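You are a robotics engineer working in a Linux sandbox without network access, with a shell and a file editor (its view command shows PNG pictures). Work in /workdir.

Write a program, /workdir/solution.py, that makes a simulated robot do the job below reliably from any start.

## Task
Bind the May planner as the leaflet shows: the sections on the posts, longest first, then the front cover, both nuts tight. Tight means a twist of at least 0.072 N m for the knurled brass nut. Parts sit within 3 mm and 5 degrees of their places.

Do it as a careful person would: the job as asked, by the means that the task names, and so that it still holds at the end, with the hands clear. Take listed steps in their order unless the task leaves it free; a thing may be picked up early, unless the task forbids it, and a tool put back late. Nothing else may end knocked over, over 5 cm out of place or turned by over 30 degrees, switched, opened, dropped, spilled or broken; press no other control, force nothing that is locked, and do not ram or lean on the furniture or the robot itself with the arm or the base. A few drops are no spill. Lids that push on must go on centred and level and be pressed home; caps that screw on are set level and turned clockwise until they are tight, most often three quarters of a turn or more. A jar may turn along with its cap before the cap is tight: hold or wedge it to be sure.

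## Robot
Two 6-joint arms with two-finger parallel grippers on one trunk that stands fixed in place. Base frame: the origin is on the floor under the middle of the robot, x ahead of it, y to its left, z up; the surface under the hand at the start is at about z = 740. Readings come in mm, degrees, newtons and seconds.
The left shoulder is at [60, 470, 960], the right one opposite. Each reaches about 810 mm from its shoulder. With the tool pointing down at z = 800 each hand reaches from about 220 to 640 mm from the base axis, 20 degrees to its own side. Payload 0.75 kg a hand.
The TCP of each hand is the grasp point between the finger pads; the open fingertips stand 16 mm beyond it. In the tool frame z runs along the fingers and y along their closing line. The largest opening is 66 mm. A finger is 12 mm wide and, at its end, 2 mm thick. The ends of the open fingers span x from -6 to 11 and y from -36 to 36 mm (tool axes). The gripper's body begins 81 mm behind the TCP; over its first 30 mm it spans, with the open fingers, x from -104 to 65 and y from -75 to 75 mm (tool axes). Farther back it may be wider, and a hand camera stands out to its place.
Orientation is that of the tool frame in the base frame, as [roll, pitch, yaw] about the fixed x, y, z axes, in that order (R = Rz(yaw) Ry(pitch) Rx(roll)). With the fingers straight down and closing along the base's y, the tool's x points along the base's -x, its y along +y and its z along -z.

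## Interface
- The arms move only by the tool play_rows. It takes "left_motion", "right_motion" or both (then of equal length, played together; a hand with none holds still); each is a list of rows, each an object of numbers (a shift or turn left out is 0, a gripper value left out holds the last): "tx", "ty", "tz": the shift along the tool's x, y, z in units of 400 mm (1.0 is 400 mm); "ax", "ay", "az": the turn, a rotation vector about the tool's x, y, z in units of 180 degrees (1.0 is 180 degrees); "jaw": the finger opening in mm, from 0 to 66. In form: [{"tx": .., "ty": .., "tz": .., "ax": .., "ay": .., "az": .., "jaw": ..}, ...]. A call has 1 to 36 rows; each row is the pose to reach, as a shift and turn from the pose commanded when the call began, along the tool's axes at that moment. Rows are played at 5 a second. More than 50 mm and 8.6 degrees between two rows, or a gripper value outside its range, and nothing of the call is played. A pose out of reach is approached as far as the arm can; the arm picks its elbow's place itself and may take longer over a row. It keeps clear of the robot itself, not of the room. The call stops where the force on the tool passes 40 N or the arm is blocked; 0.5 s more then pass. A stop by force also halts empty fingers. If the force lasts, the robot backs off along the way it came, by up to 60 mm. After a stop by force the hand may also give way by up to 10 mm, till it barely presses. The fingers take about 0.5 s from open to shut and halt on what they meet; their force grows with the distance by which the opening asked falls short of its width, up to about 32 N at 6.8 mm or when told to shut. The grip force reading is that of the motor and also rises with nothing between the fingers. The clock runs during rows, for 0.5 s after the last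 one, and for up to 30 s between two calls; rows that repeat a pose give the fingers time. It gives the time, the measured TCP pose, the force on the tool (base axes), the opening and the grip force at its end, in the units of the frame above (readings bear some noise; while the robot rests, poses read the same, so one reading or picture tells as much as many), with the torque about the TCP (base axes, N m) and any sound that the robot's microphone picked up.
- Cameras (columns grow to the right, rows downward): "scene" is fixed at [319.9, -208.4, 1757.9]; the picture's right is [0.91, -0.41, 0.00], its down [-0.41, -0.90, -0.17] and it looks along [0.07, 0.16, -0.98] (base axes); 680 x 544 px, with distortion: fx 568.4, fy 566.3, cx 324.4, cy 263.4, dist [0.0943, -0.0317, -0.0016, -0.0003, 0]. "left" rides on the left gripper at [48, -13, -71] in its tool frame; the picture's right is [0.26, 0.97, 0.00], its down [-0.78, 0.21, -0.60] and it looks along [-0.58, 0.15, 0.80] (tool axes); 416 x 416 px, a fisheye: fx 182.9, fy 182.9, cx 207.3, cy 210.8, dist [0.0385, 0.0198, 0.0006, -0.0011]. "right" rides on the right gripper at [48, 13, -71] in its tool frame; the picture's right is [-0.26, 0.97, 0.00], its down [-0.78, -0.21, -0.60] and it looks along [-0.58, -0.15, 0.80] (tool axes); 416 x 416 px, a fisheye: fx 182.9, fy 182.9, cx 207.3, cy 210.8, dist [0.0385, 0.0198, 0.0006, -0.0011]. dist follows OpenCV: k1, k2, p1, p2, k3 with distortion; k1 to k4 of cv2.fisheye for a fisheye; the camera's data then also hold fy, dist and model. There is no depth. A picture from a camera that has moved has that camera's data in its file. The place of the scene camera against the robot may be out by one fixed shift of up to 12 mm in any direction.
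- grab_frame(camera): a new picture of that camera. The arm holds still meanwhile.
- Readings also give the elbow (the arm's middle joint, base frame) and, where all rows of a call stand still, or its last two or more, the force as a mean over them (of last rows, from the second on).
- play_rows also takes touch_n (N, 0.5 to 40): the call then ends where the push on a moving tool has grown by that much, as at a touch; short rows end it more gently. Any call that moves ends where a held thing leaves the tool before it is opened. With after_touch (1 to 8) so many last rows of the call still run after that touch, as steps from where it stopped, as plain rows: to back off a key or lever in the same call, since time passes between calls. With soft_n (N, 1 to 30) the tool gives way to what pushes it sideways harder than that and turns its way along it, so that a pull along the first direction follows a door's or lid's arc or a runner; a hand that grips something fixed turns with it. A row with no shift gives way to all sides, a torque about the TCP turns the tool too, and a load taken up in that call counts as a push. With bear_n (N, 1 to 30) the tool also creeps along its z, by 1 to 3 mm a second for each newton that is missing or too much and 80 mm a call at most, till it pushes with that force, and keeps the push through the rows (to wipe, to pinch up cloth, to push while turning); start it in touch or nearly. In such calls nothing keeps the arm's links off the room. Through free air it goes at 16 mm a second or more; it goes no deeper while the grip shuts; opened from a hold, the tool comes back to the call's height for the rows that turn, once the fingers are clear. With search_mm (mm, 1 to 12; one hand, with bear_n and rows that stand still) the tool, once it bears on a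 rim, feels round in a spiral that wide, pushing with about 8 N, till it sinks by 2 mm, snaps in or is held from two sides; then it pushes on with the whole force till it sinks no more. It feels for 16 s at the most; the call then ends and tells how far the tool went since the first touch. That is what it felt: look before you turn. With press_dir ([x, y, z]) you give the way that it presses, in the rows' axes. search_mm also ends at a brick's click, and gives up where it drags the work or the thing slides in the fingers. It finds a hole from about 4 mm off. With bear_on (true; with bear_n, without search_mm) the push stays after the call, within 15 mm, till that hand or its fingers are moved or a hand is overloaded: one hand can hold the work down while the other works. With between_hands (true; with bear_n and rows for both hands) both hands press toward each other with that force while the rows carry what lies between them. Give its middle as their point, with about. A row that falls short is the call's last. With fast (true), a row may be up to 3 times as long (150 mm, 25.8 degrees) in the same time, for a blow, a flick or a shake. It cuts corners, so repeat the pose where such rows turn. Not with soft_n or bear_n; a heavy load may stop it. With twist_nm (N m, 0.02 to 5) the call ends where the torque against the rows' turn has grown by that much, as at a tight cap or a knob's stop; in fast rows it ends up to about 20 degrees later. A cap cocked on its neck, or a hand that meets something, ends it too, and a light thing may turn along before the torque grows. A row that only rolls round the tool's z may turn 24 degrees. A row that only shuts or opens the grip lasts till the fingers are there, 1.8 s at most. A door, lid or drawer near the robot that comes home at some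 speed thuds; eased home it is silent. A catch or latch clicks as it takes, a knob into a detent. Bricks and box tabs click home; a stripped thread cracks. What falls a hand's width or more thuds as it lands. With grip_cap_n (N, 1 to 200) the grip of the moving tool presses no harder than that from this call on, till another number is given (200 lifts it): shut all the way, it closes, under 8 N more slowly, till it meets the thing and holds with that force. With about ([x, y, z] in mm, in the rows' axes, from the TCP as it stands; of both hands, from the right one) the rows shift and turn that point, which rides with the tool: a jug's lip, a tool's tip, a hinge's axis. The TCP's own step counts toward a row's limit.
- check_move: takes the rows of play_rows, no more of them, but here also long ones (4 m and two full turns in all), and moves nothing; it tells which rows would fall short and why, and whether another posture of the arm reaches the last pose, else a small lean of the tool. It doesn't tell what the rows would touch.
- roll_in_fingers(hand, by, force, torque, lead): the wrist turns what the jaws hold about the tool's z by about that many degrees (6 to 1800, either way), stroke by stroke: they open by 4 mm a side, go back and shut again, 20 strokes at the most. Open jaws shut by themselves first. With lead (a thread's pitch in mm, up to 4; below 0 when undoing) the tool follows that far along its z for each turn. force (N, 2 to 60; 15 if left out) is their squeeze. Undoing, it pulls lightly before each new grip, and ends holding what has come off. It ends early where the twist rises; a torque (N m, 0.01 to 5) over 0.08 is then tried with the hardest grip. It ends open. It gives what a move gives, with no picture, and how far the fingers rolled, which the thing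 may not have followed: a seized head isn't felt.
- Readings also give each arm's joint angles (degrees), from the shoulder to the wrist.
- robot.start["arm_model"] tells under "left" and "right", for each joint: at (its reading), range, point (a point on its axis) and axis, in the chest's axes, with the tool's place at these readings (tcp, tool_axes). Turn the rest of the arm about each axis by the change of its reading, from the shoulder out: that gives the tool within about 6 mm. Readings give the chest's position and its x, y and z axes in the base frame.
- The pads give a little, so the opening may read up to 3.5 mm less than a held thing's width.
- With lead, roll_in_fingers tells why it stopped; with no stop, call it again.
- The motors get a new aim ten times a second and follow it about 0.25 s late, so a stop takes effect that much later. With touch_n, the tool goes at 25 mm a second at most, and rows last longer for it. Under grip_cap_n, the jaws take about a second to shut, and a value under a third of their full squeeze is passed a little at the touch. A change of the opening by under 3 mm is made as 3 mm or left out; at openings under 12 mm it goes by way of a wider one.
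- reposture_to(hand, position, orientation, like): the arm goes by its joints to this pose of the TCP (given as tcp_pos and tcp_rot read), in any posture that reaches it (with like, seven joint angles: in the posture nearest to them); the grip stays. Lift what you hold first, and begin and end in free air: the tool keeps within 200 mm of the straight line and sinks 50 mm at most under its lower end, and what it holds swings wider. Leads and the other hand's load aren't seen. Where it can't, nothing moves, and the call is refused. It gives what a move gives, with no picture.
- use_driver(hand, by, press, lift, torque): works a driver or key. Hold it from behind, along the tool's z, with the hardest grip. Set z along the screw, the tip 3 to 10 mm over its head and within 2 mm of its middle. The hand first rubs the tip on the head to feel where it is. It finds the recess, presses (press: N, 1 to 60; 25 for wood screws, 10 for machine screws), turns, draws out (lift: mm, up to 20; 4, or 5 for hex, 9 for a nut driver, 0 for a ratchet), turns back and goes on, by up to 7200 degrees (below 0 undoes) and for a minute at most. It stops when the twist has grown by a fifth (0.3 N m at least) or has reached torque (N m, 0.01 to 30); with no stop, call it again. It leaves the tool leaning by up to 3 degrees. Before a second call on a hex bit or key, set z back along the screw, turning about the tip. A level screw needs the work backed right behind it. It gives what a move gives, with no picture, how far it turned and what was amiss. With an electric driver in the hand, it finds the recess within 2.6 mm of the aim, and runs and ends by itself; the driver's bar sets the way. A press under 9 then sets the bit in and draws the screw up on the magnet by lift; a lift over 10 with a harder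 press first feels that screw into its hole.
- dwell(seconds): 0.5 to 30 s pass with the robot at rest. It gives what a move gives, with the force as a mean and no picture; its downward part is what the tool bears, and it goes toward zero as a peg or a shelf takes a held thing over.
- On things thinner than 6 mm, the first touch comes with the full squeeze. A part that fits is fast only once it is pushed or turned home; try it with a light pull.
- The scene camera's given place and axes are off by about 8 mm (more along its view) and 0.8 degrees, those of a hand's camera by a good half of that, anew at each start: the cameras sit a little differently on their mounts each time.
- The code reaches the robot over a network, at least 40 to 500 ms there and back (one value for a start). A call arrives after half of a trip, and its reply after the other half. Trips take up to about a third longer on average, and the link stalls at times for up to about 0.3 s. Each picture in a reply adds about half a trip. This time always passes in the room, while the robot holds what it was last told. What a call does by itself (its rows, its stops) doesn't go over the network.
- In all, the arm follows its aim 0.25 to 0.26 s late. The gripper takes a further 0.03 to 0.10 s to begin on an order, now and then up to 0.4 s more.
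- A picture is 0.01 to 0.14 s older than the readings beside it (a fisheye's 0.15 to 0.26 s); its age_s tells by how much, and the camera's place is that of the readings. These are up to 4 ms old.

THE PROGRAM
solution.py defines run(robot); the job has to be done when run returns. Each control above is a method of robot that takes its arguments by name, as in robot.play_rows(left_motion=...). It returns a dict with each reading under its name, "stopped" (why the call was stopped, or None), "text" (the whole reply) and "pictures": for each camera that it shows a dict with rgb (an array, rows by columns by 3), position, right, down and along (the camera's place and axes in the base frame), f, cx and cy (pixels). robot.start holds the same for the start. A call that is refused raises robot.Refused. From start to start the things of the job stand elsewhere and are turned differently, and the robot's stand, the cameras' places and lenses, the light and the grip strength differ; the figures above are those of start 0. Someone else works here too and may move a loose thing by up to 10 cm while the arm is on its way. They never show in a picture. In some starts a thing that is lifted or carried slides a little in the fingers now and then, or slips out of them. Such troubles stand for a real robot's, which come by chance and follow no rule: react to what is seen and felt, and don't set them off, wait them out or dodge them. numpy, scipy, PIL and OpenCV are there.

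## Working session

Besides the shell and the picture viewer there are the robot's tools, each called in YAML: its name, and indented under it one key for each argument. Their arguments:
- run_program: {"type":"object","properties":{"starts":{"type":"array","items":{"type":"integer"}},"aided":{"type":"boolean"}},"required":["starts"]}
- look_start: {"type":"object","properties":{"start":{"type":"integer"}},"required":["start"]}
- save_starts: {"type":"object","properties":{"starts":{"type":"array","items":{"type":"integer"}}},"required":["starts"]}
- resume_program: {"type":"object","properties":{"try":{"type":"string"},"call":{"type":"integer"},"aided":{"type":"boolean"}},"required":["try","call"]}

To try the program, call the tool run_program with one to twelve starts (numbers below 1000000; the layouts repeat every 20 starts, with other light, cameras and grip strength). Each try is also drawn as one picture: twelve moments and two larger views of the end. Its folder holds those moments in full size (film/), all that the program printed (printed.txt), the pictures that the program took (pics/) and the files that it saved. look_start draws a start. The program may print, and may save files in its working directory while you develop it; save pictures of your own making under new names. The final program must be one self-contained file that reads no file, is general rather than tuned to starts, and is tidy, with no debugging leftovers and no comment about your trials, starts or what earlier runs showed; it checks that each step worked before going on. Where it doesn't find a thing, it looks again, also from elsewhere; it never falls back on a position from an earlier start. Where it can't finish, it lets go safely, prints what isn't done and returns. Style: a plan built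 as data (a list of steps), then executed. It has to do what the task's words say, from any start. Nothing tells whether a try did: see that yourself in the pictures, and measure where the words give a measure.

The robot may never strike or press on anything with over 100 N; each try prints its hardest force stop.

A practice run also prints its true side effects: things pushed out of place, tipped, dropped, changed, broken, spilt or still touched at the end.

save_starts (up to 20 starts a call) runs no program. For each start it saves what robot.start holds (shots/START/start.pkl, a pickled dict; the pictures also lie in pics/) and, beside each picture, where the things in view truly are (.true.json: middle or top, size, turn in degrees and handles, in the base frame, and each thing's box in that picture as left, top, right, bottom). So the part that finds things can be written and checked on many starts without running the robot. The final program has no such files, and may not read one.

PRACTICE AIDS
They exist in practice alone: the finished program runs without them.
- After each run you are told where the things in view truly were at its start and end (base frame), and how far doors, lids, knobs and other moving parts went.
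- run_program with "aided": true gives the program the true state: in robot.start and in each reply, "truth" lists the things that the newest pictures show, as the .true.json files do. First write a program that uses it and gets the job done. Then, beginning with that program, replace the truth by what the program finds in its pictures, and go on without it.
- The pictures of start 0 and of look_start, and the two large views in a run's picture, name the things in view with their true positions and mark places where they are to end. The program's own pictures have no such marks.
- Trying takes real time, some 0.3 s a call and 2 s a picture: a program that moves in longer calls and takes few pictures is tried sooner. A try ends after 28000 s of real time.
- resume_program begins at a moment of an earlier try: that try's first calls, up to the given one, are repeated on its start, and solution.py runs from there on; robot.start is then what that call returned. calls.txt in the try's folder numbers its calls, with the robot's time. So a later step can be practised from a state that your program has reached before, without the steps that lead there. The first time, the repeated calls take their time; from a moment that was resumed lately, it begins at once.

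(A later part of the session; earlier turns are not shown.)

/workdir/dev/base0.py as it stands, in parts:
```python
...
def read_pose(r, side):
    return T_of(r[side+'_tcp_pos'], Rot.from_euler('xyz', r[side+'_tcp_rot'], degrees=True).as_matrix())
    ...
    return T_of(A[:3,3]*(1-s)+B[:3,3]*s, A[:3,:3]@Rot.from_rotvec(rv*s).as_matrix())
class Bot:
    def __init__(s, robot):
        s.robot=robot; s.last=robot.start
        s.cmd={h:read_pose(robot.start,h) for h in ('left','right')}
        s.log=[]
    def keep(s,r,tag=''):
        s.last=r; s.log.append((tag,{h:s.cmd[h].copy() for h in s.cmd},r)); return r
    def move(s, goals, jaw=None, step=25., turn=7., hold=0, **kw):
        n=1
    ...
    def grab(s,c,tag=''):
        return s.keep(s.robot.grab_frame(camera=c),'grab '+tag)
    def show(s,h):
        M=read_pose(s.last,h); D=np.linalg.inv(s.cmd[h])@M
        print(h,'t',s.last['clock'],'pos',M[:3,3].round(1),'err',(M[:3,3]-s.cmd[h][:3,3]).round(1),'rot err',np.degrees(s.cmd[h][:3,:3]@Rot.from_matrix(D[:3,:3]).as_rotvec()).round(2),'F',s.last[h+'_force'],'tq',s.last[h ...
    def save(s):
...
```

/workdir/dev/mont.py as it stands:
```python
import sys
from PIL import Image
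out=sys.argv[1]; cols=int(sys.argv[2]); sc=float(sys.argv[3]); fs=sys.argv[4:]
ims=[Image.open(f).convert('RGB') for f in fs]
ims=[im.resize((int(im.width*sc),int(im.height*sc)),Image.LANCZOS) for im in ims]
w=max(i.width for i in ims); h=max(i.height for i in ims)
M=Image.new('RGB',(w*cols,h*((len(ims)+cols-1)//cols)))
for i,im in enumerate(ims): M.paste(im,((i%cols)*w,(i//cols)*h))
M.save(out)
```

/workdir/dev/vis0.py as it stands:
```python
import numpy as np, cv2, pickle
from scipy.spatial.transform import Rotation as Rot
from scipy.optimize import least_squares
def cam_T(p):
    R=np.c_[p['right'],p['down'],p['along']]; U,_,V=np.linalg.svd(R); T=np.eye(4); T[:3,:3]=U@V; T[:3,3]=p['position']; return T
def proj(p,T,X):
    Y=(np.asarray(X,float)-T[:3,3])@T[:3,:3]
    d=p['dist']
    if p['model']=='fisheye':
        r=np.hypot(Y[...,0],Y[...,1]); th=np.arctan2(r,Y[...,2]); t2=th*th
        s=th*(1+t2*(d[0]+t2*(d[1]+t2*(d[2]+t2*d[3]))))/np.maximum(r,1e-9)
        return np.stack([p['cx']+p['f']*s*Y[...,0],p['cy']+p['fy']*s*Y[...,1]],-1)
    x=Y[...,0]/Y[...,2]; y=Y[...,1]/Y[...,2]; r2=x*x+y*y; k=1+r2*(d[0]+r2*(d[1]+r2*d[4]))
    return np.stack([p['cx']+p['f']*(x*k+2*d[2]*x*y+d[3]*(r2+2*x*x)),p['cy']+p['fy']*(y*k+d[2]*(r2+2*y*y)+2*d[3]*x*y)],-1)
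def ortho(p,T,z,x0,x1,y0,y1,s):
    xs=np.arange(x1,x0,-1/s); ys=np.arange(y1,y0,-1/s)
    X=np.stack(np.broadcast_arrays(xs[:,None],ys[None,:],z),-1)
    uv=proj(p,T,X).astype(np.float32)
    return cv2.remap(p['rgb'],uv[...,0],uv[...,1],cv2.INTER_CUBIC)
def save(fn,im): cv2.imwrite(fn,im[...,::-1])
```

View /tmp/a.png

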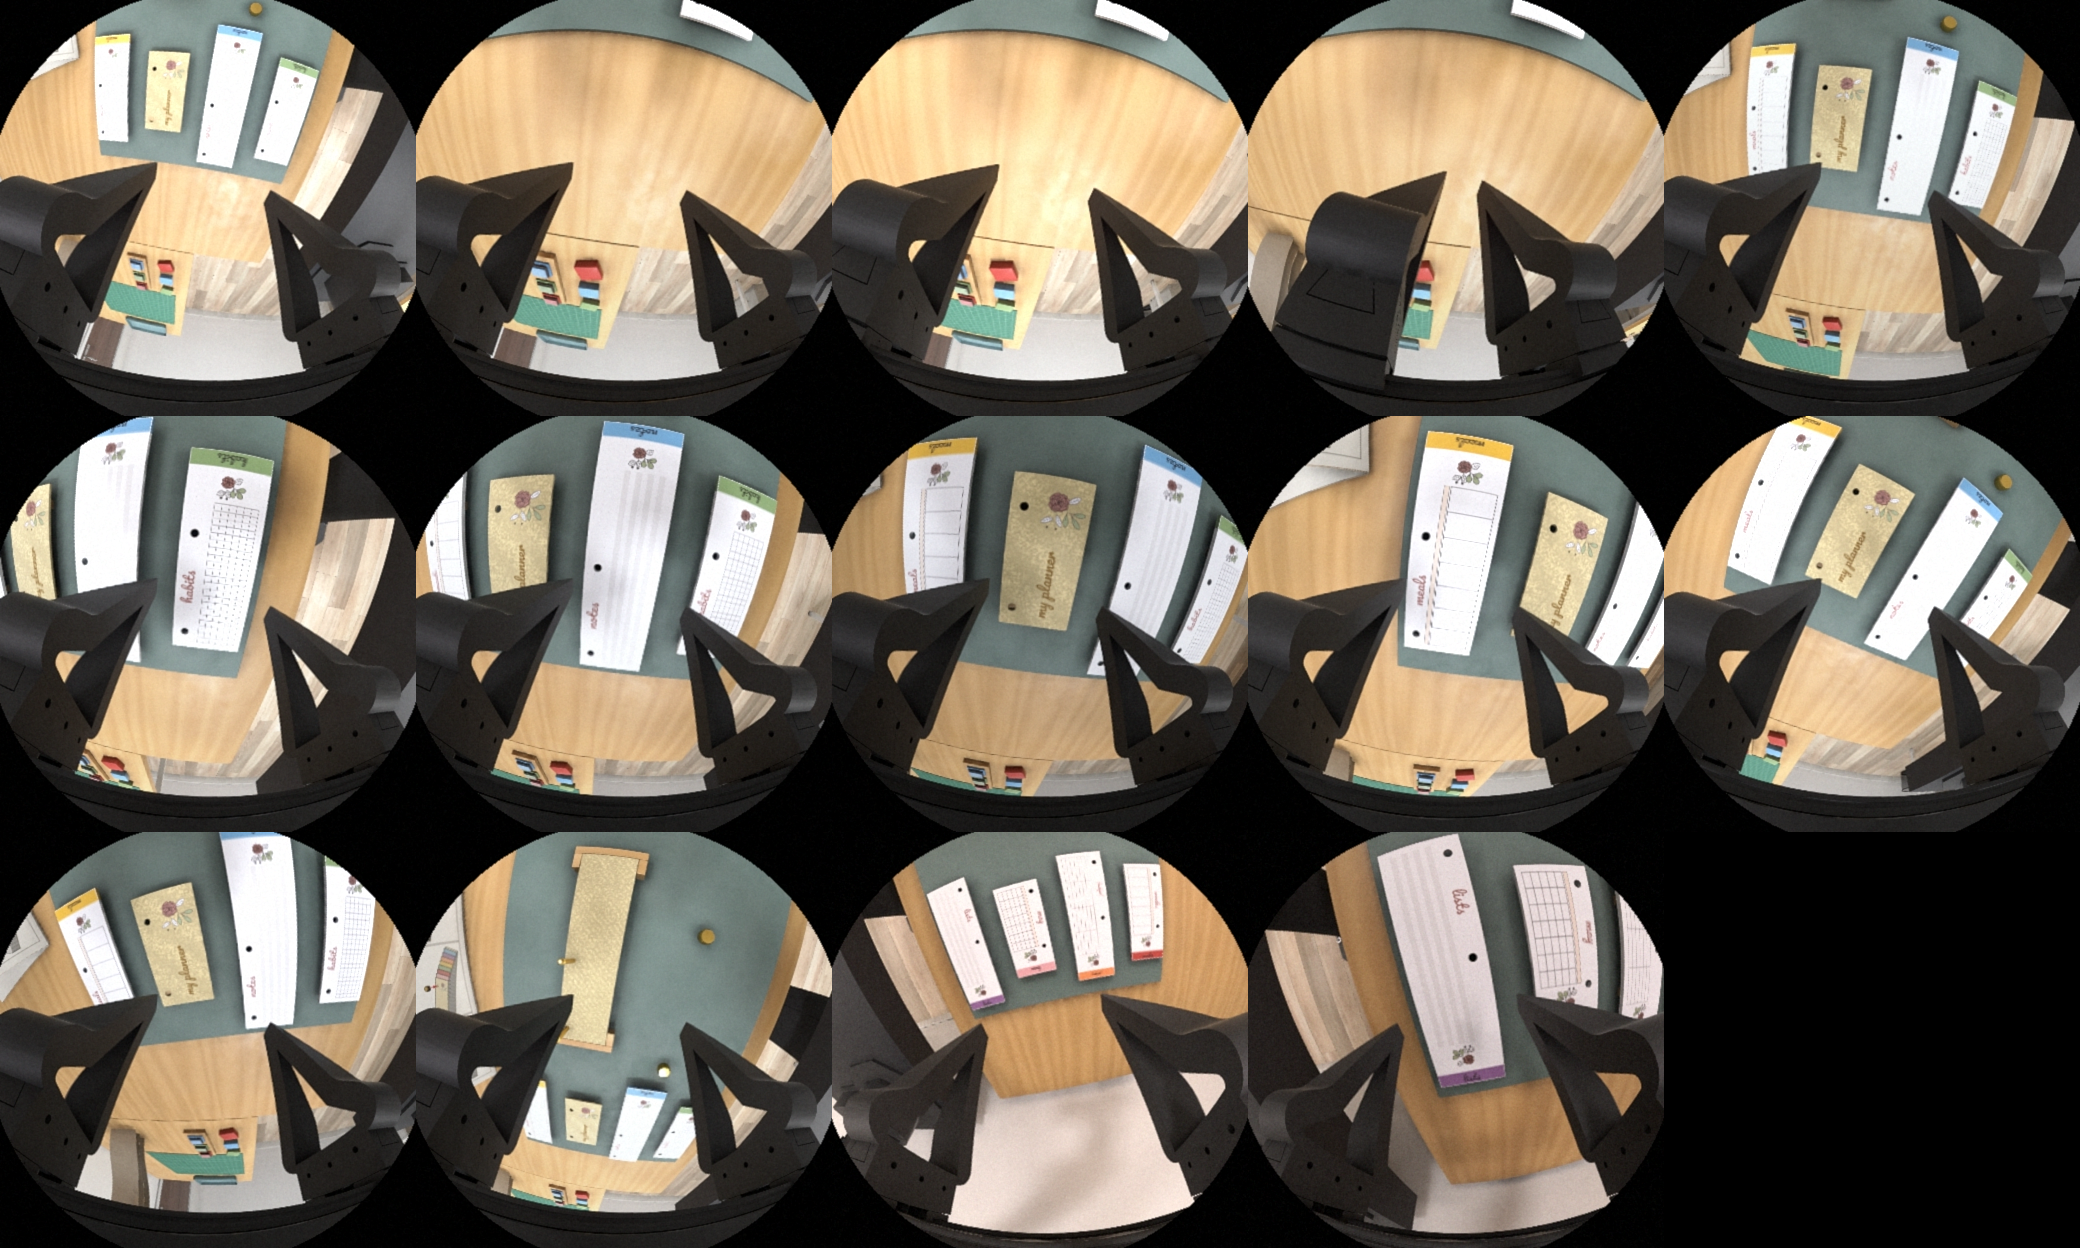

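```bash
cd /workdir; python3 - <<'EOF'
s=open('dev/base0.py').read()
s=s.replace("        return s.keep(s.robot.grab_frame(camera=c),'grab '+tag)","        r=dict(s.last); r.update(s.robot.grab_frame(camera=c)); return s.keep(r,'grab '+tag)")
s=s.replace("        print(h,'t',","        P(h,'t',").replace("class Bot:","def P(*a):\n    with open('dbg.txt','a') as f: print(*a,file=f)\nclass Bot:")
open('dev/base0.py','w').write(s)
EOF
cat dev/base0.py dev/e3.py > solution.py
```

```text
(no output)
```

run_program:
  starts: [0,6,8]

```text
start 0: the program ran to its end; ended at 108 s after 101 calls; force stops 0; side effects: none; picture: runs/006_start0/film.png
truly, at the start (base frame, mm): blue planner section middle [397.0, 230.0, 760.0], turned -90.0 degrees; purple planner section middle [313.0, -280.0, 760.0], turned -90.0 degrees; orange planner section middle [483.0, -280.0, 760.0], turned -90.0 degrees; yellow planner section middle [567.0, 230.0, 760.0], turned -90.0 degrees; green planner section middle [312.0, 230.0, 760.0], turned -90.0 degrees; red planner section middle [568.0, -280.0, 760.0], turned -90.0 degrees; pink planner section middle [398.0, -280.0, 760.0], turned -90.0 degrees; planner front cover middle [482.0, 230.0, 759.0], turned -90.0 degrees; knurled brass nut middle [380.0, 15.0, 755.0], turned 90.0 degrees; knurled brass nut middle [380.0, -65.0, 755.0], turned 90.0 degrees; binding board middle [440.0, -25.0, 752.0], turned -90.0 degrees; planner back board middle [490.0, -25.0, 781.0], turned -90.0 degrees
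truly, at the end (base frame, mm): blue planner section middle [397.0, 230.0, 760.0], turned -90.0 degrees; purple planner section middle [313.0, -280.0, 760.0], turned -90.0 degrees; orange planner section middle [483.0, -280.0, 760.0], turned -90.0 degrees; yellow planner section middle [567.0, 230.0, 760.0], turned -90.0 degrees; green planner section middle [312.0, 230.0, 760.0], turned -90.0 degrees; red planner section middle [568.0, -280.0, 760.0], turned -90.0 degrees; pink planner section middle [398.0, -280.0, 760.0], turned -90.0 degrees; planner front cover middle [482.0, 230.0, 759.0], turned -90.0 degrees; knurled brass nut middle [380.0, 15.0, 755.0], turned 90.0 degrees; knurled brass nut middle [380.0, -65.0, 755.0], turned 90.0 degrees; planner back board middle [490.0, -25.0, 781.0], turned -90.0 degrees; binding board middle [440.0, -25.0, 752.0], turned -90.0 degrees; binding leaflet middle [803.0, -57.0, 873.0], turned -77.0 degrees

start 6: the program ran to its end; ended at 82 s after 101 calls; force stops 0; side effects: none; picture: runs/006_start6/film.png
truly, at the start (base frame, mm): blue planner section middle [398.0, 230.0, 760.0], turned -90.0 degrees; purple planner section middle [313.0, -280.0, 760.0], turned -90.0 degrees; orange planner section middle [483.0, -280.0, 760.0], turned -90.0 degrees; yellow planner section middle [568.0, 230.0, 760.0], turned -90.0 degrees; green planner section middle [313.0, 230.0, 760.0], turned -90.0 degrees; red planner section middle [568.0, -280.0, 760.0], turned -90.0 degrees; pink planner section middle [397.0, -280.0, 760.0], turned -90.0 degrees; planner front cover middle [482.0, 230.0, 759.0], turned -90.0 degrees; knurled brass nut middle [384.0, 100.0, 755.0], turned -88.0 degrees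; knurled brass nut middle [380.0, -65.0, 755.0], turned 90.0 degrees; binding board middle [440.0, -25.0, 752.0], turned -90.0 degrees; planner back board middle [490.0, -25.0, 781.0], turned -90.0 degrees
truly, at the end (base frame, mm): blue planner section middle [398.0, 230.0, 760.0], turned -90.0 degrees; purple planner section middle [313.0, -280.0, 760.0], turned -90.0 degrees; orange planner section middle [483.0, -280.0, 760.0], turned -90.0 degrees; yellow planner section middle [568.0, 230.0, 760.0], turned -90.0 degrees; green planner section middle [313.0, 230.0, 760.0], turned -90.0 degrees; red planner section middle [568.0, -280.0, 760.0], turned -90.0 degrees; pink planner section middle [397.0, -280.0, 760.0], turned -90.0 degrees; planner front cover middle [482.0, 230.0, 759.0], turned -90.0 degrees; knurled brass nut middle [384.0, 100.0, 755.0], turned -88.0 degrees; knurled brass nut middle [380.0, -65.0, 755.0], turned 90.0 degrees; planner back board middle [490.0, -25.0, 781.0], turned -90.0 degrees; binding board middle [440.0, -25.0, 752.0], turned -90.0 degrees; binding leaflet middle [772.0, -14.0, 873.0], turned -79.0 degrees

start 8: the program ran to its end; ended at 114 s after 101 calls; force stops 0; side effects: none; picture: runs/006_start8/film.png
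truly, at the start (base frame, mm): blue planner section middle [398.0, 230.0, 760.0], turned -90.0 degrees; purple planner section middle [313.0, -280.0, 760.0], turned -90.0 degrees; orange planner section middle [483.0, -280.0, 760.0], turned -90.0 degrees; yellow planner section middle [568.0, 230.0, 760.0], turned -90.0 degrees; green planner section middle [313.0, 230.0, 760.0], turned -90.0 degrees; red planner section middle [567.0, -280.0, 760.0], turned -90.0 degrees; pink planner section middle [397.0, -280.0, 760.0], turned -90.0 degrees; planner front cover middle [482.0, 230.0, 759.0], turned -90.0 degrees; knurled brass nut middle [380.0, 15.0, 755.0], turned 90.0 degrees; knurled brass nut middle [380.0, -65.0, 755.0], turned 90.0 degrees; binding board middle [440.0, -25.0, 752.0], turned -90.0 degrees; planner back board middle [490.0, -25.0, 781.0], turned -90.0 degrees
truly, at the end (base frame, mm): blue planner section middle [398.0, 230.0, 760.0], turned -90.0 degrees; purple planner section middle [313.0, -280.0, 760.0], turned -90.0 degrees; orange planner section middle [483.0, -280.0, 760.0], turned -90.0 degrees; yellow planner section middle [568.0, 230.0, 760.0], turned -90.0 degrees; green planner section middle [313.0, 230.0, 760.0], turned -90.0 degrees; red planner section middle [567.0, -280.0, 760.0], turned -90.0 degrees; pink planner section middle [397.0, -280.0, 760.0], turned -90.0 degrees; planner front cover middle [482.0, 230.0, 759.0], turned -90.0 degrees; knurled brass nut middle [380.0, 15.0, 755.0], turned 90.0 degrees; knurled brass nut middle [380.0, -65.0, 755.0], turned 90.0 degrees; planner back board middle [490.0, -25.0, 781.0], turned -90.0 degrees; binding board middle [440.0, -25.0, 752.0], turned -90.0 degrees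; binding leaflet middle [772.0, -31.0, 873.0], turned -75.0 degrees; ink pad block middle [560.0, 722.0, 752.0], turned -90.0 degrees
```

```bash
cd /workdir; head -15 runs/006_start6/dbg.txt | cut -c1-130; python3 dev/mont.py /tmp/a.png 2 2 $(ls runs/006_start6/pics/*left.png | sed -n '28,29p')  $(ls runs/006_start6/pics/*right.png | sed -n '28,29p')
```

```text
left t 34.2 pos [447.5  21.2 870.3] err [2.5 1.2 0.3] rot err [ 0.1   0.1  -0.32] F [-2.8, 3.3, -0.5] tq [-0.02, -0.05, 0.0] w 65.
left t 35.8 pos [448.6  20.2 839.9] err [3.6 0.2 4.9] rot err [-0.4  -0.2   0.34] F [0.1, 0.5, 1.2] tq [0.03, 0.0, 0.02] w 65.7 0.
left t 37.1 pos [447.5  20.7 835.2] err [-0.5  0.7  0.2] rot err [0.1  0.2  0.16] F [-3.1, 3.2, -0.2] tq [0.03, -0.05, 0.02] w 65.
left t 38.5 pos [448.6  19.7 835.4] err [-2.4 -0.3  0.4] rot err [ 0.1   0.29 -0.06] F [-3.2, 2.8, 1.4] tq [-0.01, -0.04, 0.01] w 
left t 39.8 pos [448.7  19.6 835.4] err [ 0.7 -0.4  0.4] rot err [-0.    0.2  -0.04] F [-1.6, 0.2, 0.3] tq [-0.01, 0.05, -0.02] w 
left t 41.2 pos [447.8  20.7 831.6] err [ 2.8  0.7 -3.4] rot err [0.2  0.29 0.04] F [1.1, -1.3, 0.6] tq [0.02, 0.02, -0.03] w 65.7
left t 42.5 pos [445.8  23.1 826. ] err [ 0.8  0.1 -9. ] rot err [0.5  0.69 0.06] F [2.4, -3.8, -0.2] tq [0.03, 0.01, 0.02] w 65.7
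left t 43.9 pos [443.3  25.5 822.6] err [ -1.7  -0.5 -12.4] rot err [ 0.8   0.98 -0.  ] F [3.2, -3.9, -0.9] tq [0.08, 0.03, -0.01]
left t 45.2 pos [443.1  25.2 823.8] err [ -1.9   2.2 -11.2] rot err [ 0.8   0.98 -0.  ] F [-1.5, 1.6, -1.0] tq [0.01, -0.03, 0.03]
left t 46.6 pos [445.6  22.8 830.1] err [ 0.6  2.8 -4.9] rot err [ 0.4   0.59 -0.12] F [-1.4, 2.6, 0.9] tq [-0.05, 0.0, -0.03] w 6
left t 47.9 pos [446.5  21.6 830.9] err [1.5 1.6 0.9] rot err [ 0.1   0.29 -0.06] F [-2.0, 2.8, -0.5] tq [0.02, 0.03, -0.03] w 65.
left t 49.3 pos [446.9  21.2 825.4] err [1.9 1.2 0.4] rot err [0.1  0.39 0.02] F [-3.1, 2.7, 0.2] tq [-0.03, -0.04, -0.04] w 65.7 
left t 50.6 pos [445.5  22.1 825.2] err [ 0.5  2.1 -4.8] rot err [ 0.5   0.69 -0.04] F [-0.7, 1.4, -0.1] tq [0.04, -0.02, -0.04] w
left t 52.4 pos [402.1  61.5 824.1] err [  2.1   1.5 -10.9] rot err [0.79 0.98 0.5 ] F [3.4, -3.2, -0.8] tq [0.04, 0.01, 0.04] w 6
left t 54.3 pos [487.8  24.1 840.2] err [-2.2 -0.9  0.2] rot err [0.3  0.64 0.11] F [-3.9, 3.2, 0.8] tq [0.0, -0.04, 0.04] w 65.7 
```

View /tmp/a.png

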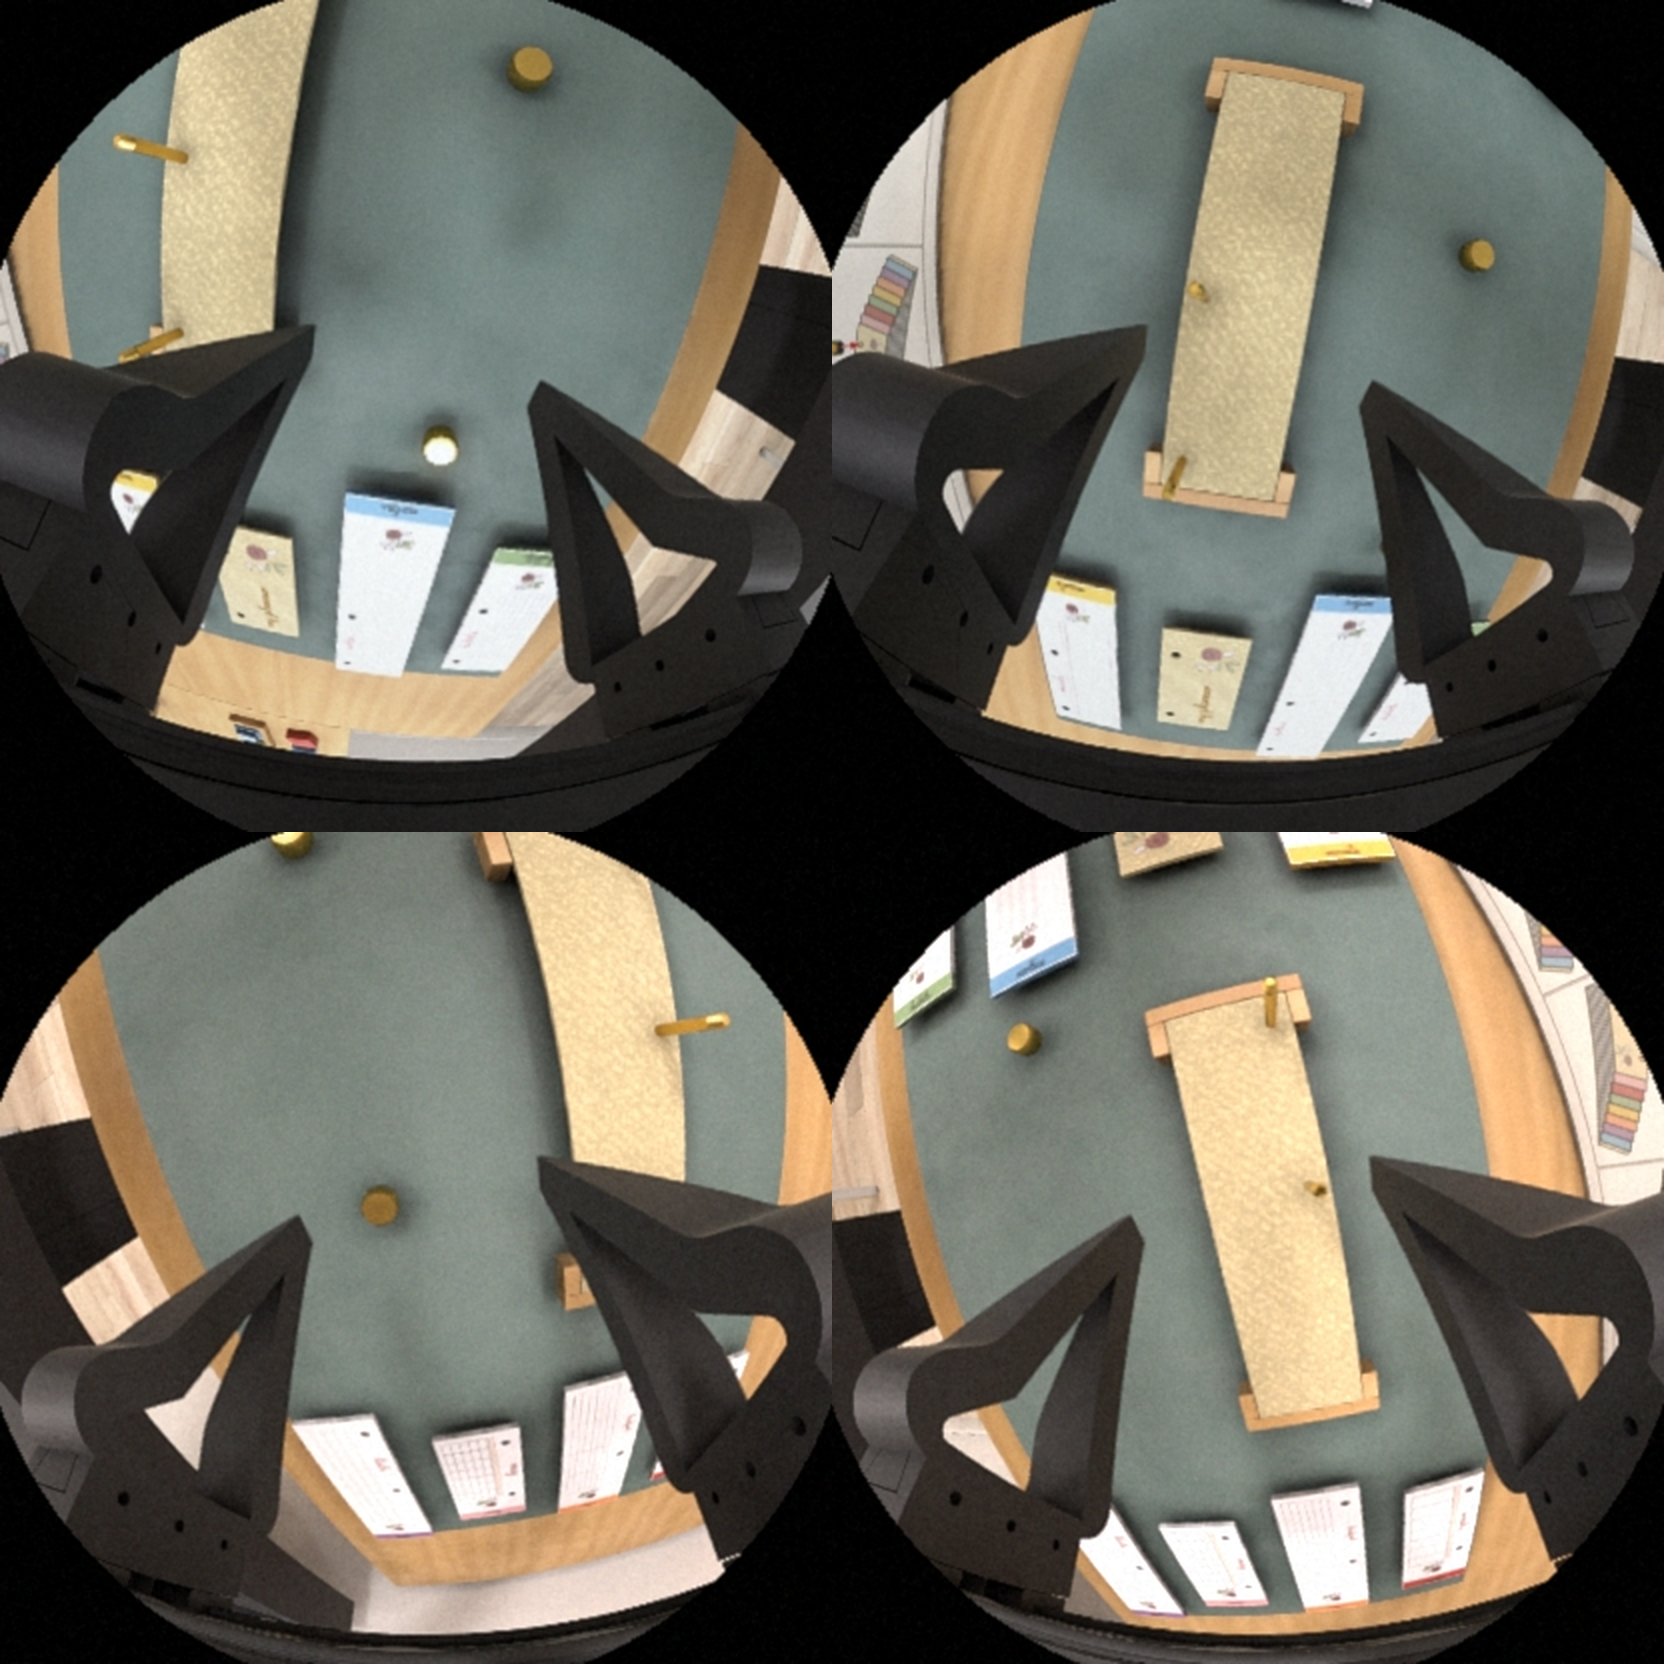

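```bash
cd /workdir; cat > dev/kin0.py <<'EOF'
import numpy as np
from scipy.spatial.transform import Rotation as Rot
J=[0,1,3,4,5,6]
class Kin:
    def __init__(s,start,h):
        m=start['arm_model'][h]; C=np.array(start['chest axes']).T; o=np.array(start['chest position'])
        s.q0=np.radians(np.array(m['at'])[J]); s.pt=np.array(m['point'])[J]@C.T+o; ax=np.array(m['axis'])[J]@C.T; s.ax=ax/np.linalg.norm(ax,axis=1)[:,None]
        s.T0=np.eye(4); U,_,V=np.linalg.svd(C@np.array(m['tool_axes']).T); s.T0[:3,:3]=U@V; s.T0[:3,3]=C@m['tcp']+o
    def fk(s,q,jac=False):
        T=np.eye(4); A=[];Pp=[]
        for a,p,d in zip(s.ax,s.pt,q-s.q0):
            A.append(T[:3,:3]@a); Pp.append(T[:3,:3]@p+T[:3,3])
            S=np.eye(4); S[:3,:3]=Rot.from_rotvec(a*d).as_matrix(); S[:3,3]=p-S[:3,:3]@p; T=T@S
        T=T@s.T0
        if not jac: return T
        A=np.array(A); return T,np.vstack([np.cross(A,T[:3,3]-np.array(Pp)).T,A.T])
    def ik(s,G,q):
        q=q.copy()
        for _ in range(50):
            T,Jm=s.fk(q,True); e=np.r_[G[:3,3]-T[:3,3],Rot.from_matrix(G[:3,:3]@T[:3,:3].T).as_rotvec()]
            d=np.linalg.solve(Jm,e); q+=d*min(1,0.2/max(abs(d).max(),1e-9))
            if abs(d).max()<1e-7: break
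        return q
EOF
cat > /tmp/t.py <<'EOF'
import sys; sys.path.insert(0,'dev')
from vis0 import *; from kin0 import *; from base0 import read_pose
np.set_printoptions(precision=2,suppress=True,linewidth=200)
for s,h in ((6,'left'),(8,'right')):
    st=pickle.load(open(f'shots/{s}/start.pkl','rb')); L=pickle.load(open(f'runs/006_start{s}/log.pkl','rb'))
    K=Kin(st,h); prev=None
    for tag,cmd,r in L:
        if h not in r['pictures'] or 'jaw' in tag: continue
        q=np.radians(np.array(r[h+'_joint angles'])[J]); M=read_pose(r,h)
        qc=K.ik(cmd[h],q); qm=K.ik(M,q)
        print(tag[5:9],'dcmd',np.degrees(qc-prev) if prev is not None else '','err',np.degrees(q-qc),'fk-tcp',K.fk(q)[:3,3]-M[:3,3])
        prev=qc
EOF
python3 /tmp/t.py
```

```text
surv dcmd  err [ 0.37 -0.46  0.2   0.66 -0.22 -0.38] fk-tcp [-0.22  0.62 -0.25]
far dcmd [ -7.84   8.83   2.61  13.46 -15.23 -15.03] err [ 0.31 -0.29 -0.01  0.5   0.61 -0.04] fk-tcp [-0.3  -0.17 -0.15]
pick dcmd [ 10.87  -6.91  28.93   5.48 -23.36   2.5 ] err [-0.26  0.72 -0.93  0.53  0.67 -0.75] fk-tcp [0.1  0.41 0.11]
pick dcmd [ -7.05   9.85 -16.89  -2.24   8.11  -3.82] err [ 0.6  -0.73  0.35  0.77  0.56  0.37] fk-tcp [-0.03  0.16 -0.24]
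pick dcmd [ -4.68  11.13 -20.33  -2.13   9.81  -1.32] err [ 0.18 -0.26  0.18  0.8   0.55 -0.02] fk-tcp [-0.21  0.21 -0.41]
pick dcmd [ -3.02  12.46 -23.7   -1.63  11.54   0.17] err [-0.    0.28 -0.02  0.83  0.41 -0.19] fk-tcp [-0.35 -0.24 -0.16]
pick dcmd [  4.64 -22.5   29.91   0.79  -8.16  22.66] err [-0.64  1.58 -0.83  0.94  0.17 -1.15] fk-tcp [-0.15 -0.16  0.23]
pick dcmd [  4.98   2.44  -5.06 -13.71   6.55 -27.29] err [-0.42 -0.16  0.04  1.05  0.52 -0.26] fk-tcp [-0.43  0.15  0.18]
stac dcmd [ 18.96  24.12 -44.61   8.59  11.85  36.98] err [-0.29  0.42 -0.86  0.06  0.67 -0.54] fk-tcp [-0.03  0.05 -0.05]
stac dcmd [-0.    2.02  2.96  0.28 -4.92 -0.81] err [-0.29 -0.2  -0.62  0.08  0.29  0.07] fk-tcp [-0.01 -0.16  0.57]
stac dcmd [-0.22  0.57 -1.1   0.    0.56 -0.14] err [-0.06 -0.17  0.18  0.08  0.14  0.11] fk-tcp [0.15 0.21 0.54]
stac dcmd [-0.22  0.58 -1.13  0.    0.57 -0.14] err [ 0.16 -0.26  0.31  0.08  0.07  0.05] fk-tcp [ 0.23 -0.17  0.53]
stac dcmd [ 0.22 -0.58  1.13 -0.   -0.57  0.14] err [-0.06  0.33 -0.82  0.08  0.64 -0.09] fk-tcp [ 0.13 -0.07  0.53]
stac dcmd [ 0.22 -0.57  1.1  -0.   -0.56  0.14] err [-0.29  0.9  -1.12  0.18  0.59 -0.23] fk-tcp [-0.23 -0.13  0.19]
stac dcmd [-0.21 -0.59  1.13  0.07 -0.5  -0.31] err [-0.08  1.48 -1.15  0.11  0.6   0.08] fk-tcp [-0.54  0.05 -0.1 ]
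stac dcmd [-0.21 -0.57  1.1   0.07 -0.49 -0.31] err [ 0.14  1.65 -0.84  0.15  0.49  0.19] fk-tcp [-0.73  0.19  0.  ]
stac dcmd [ 0.21  0.57 -1.1  -0.07  0.49  0.31] err [-0.08  1.08  0.05  0.21  0.2  -0.12] fk-tcp [-0.37  0.26 -0.18]
stac dcmd [ 0.21  0.59 -1.13 -0.07  0.5   0.31] err [-0.29  0.5  -0.02  0.28  0.29 -0.43] fk-tcp [-0.44 -0.08 -0.12]
stac dcmd [-0.    0.35  0.32  0.04 -0.65 -0.11] err [-0.29  0.15 -0.43  0.24  0.55 -0.32] fk-tcp [ 0.   -0.16 -0.18]
stac dcmd [-0.    0.36  0.29  0.04 -0.64 -0.11] err [-0.29  0.39 -0.72  0.2   0.79 -0.21] fk-tcp [-0.34  0.3  -0.68]
stac dcmd [ 0.   -0.36 -0.29 -0.04  0.64  0.11] err [-0.29  0.75 -0.53  0.24  0.65 -0.22] fk-tcp [ 0.12  0.23 -0.16]
stac dcmd [  0.61 -13.39  24.38   0.89 -10.94  -1.41] err [-0.29  1.74 -1.02  0.05  0.49  0.29] fk-tcp [-0.12 -0.09 -0.14]
stac dcmd [ -7.32  13.66 -24.06  12.16   4.11 -11.03] err [ 0.13  0.17 -0.46 -0.01  0.78  0.62] fk-tcp [0.25 0.17 0.09]
surv dcmd  err [ 0.03  0.62 -0.34  0.55  0.04 -0.8 ] fk-tcp [-0.26 -0.33 -0.25]
far dcmd [ -7.87  10.2    1.32  14.02 -13.89 -15.5 ] err [-0.1   0.92  0.34  0.73  0.23 -0.9 ] fk-tcp [-0.25 -0.21 -0.28]
pick dcmd [  8.91  -7.52  30.03   6.65 -23.39  -0.63] err [-0.01  0.44 -0.49  0.78  0.22 -0.17] fk-tcp [ 0.07 -0.03 -0.12]
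pick dcmd [ -5.59  10.49 -17.52  -2.93   7.8   -1.74] err [ 0.58 -0.55  0.53  0.91  0.22 -0.03] fk-tcp [-0.23  0.45 -0.03]
pick dcmd [ -3.53  11.34 -20.46  -2.5    9.48   0.14] err [ 0.51 -0.19  0.39  0.91  0.14 -0.37] fk-tcp [ 0.05 -0.08  0.22]
pick dcmd [ -2.23  12.23 -23.11  -1.81  11.01   1.07] err [ 0.44 -0.03  0.41  0.82  0.13 -0.44] fk-tcp [ 0.21 -0.13 -0.2 ]
pick dcmd [  3.43 -22.57  29.3    0.93  -7.26  21.49] err [-0.09  1.04 -0.5   0.79  0.2  -0.63] fk-tcp [ 0.11  0.19 -0.01]
pick dcmd [  5.46   1.69  -3.76 -14.35   4.62 -26.25] err [-0.25 -0.14  0.17  0.84  0.38 -0.07] fk-tcp [-0.41  0.08 -0.07]
stac dcmd [ 25.03  27.48 -50.19   8.59  14.08  43.05] err [-0.18  0.08 -0.15  0.15  0.41 -0.22] fk-tcp [ 0.26 -0.14 -0.19]
stac dcmd [-0.    2.02  2.96  0.28 -4.92 -0.81] err [-0.18  0.15 -1.41 -0.03  0.83  0.29] fk-tcp [-0.2  -0.13  0.18]
stac dcmd [-0.22  0.57 -1.09  0.    0.55 -0.14] err [ 0.05  0.09 -0.41 -0.03  0.47  0.33] fk-tcp [0.19 0.26 0.26]
stac dcmd [-0.22  0.58 -1.13  0.    0.57 -0.14] err [ 0.27  0.1  -0.28 -0.03  0.5   0.27] fk-tcp [ 0.04  0.13 -0.25]
stac dcmd [ 0.22 -0.58  1.13 -0.   -0.57  0.14] err [ 0.05  0.69 -1.21 -0.03  0.67  0.13] fk-tcp [0.02 0.31 0.03]
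stac dcmd [ 0.22 -0.57  1.09 -0.   -0.55  0.14] err [-0.18  1.15 -1.21 -0.03  0.63 -0.01] fk-tcp [0.07 0.29 0.5 ]
stac dcmd [-0.21 -0.59  1.13  0.07 -0.5  -0.31] err [ 0.03  1.74 -1.13  0.    0.53  0.3 ] fk-tcp [-0.15  0.31  0.17]
stac dcmd [-0.21 -0.57  1.1   0.07 -0.49 -0.31] err [ 0.25  1.71 -1.03 -0.07  0.52  0.31] fk-tcp [-0.08  0.04  0.03]
stac dcmd [ 0.21  0.57 -1.1  -0.07  0.49  0.31] err [ 0.03  1.14 -0.03  0.    0.33  0.  ] fk-tcp [-0.1  -0.12 -0.55]
stac dcmd [ 0.21  0.59 -1.13 -0.07  0.5   0.31] err [-0.18  0.55 -0.11  0.07  0.43 -0.21] fk-tcp [-0.37  0.03 -0.49]
stac dcmd [-0.    0.35  0.32  0.04 -0.65 -0.11] err [-0.18  0.21 -0.42  0.03  0.58 -0.1 ] fk-tcp [-0.21 -0.39 -0.56]
stac dcmd [-0.    0.36  0.29  0.04 -0.64 -0.11] err [-0.18  0.05 -0.71 -0.02  0.73  0.01] fk-tcp [-0.06 -0.15 -0.28]
stac dcmd [ 0.   -0.36 -0.29 -0.04  0.64  0.11] err [-0.18  0.41 -0.52  0.03  0.38 -0.1 ] fk-tcp [ 0.11 -0.11  0.53]
stac dcmd [  0.6  -13.38  24.37   0.89 -10.93  -1.41] err [-0.28  1.29 -0.79  0.04  0.42  0.31] fk-tcp [-0.26 -0.08  0.39]
stac dcmd [ -7.32  13.66 -24.04  12.17   4.11 -11.04] err [ 0.24 -0.18  0.26 -0.23  0.31  0.55] fk-tcp [-0.41  0.61  0.25]
```

```bash
cd /workdir; cat > /tmp/t.py <<'EOF'
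import sys; sys.path.insert(0,'dev')
from vis0 import *
L=pickle.load(open('runs/006_start6/log.pkl','rb'))
ps=[(r['pictures']['left'],r['left_gripper_width']) for t,c,r in L if 'left' in r['pictures'] and 'jaw' in t]
print([w for p,w in ps])
g=lambda im:(255*(im/255.)**0.5).astype(np.uint8)
out=[]
for i in (0,3):
    im=cv2.resize(g(ps[i][0]['rgb'][140:400]),None,fx=4,fy=4,interpolation=cv2.INTER_CUBIC)
    for u in range(0,416,20):
        cv2.line(im,(u*4+2,0),(u*4+2,15),(255,0,0)); cv2.putText(im,str(u),(u*4,30),0,0.4,(255,0,0))
    for v in range(140,400,20):
        cv2.line(im,(0,(v-140)*4+2),(15,(v-140)*4+2),(255,0,0)); cv2.putText(im,str(v),(18,(v-140)*4+6),0,0.4,(255,0,0))
    out.append(im[:900])
save('/tmp/a.png',np.vstack(out))
EOF
python3 /tmp/t.py
```

```text
[66.0, 54.9, 44.1, 33.0, 20.1]
```

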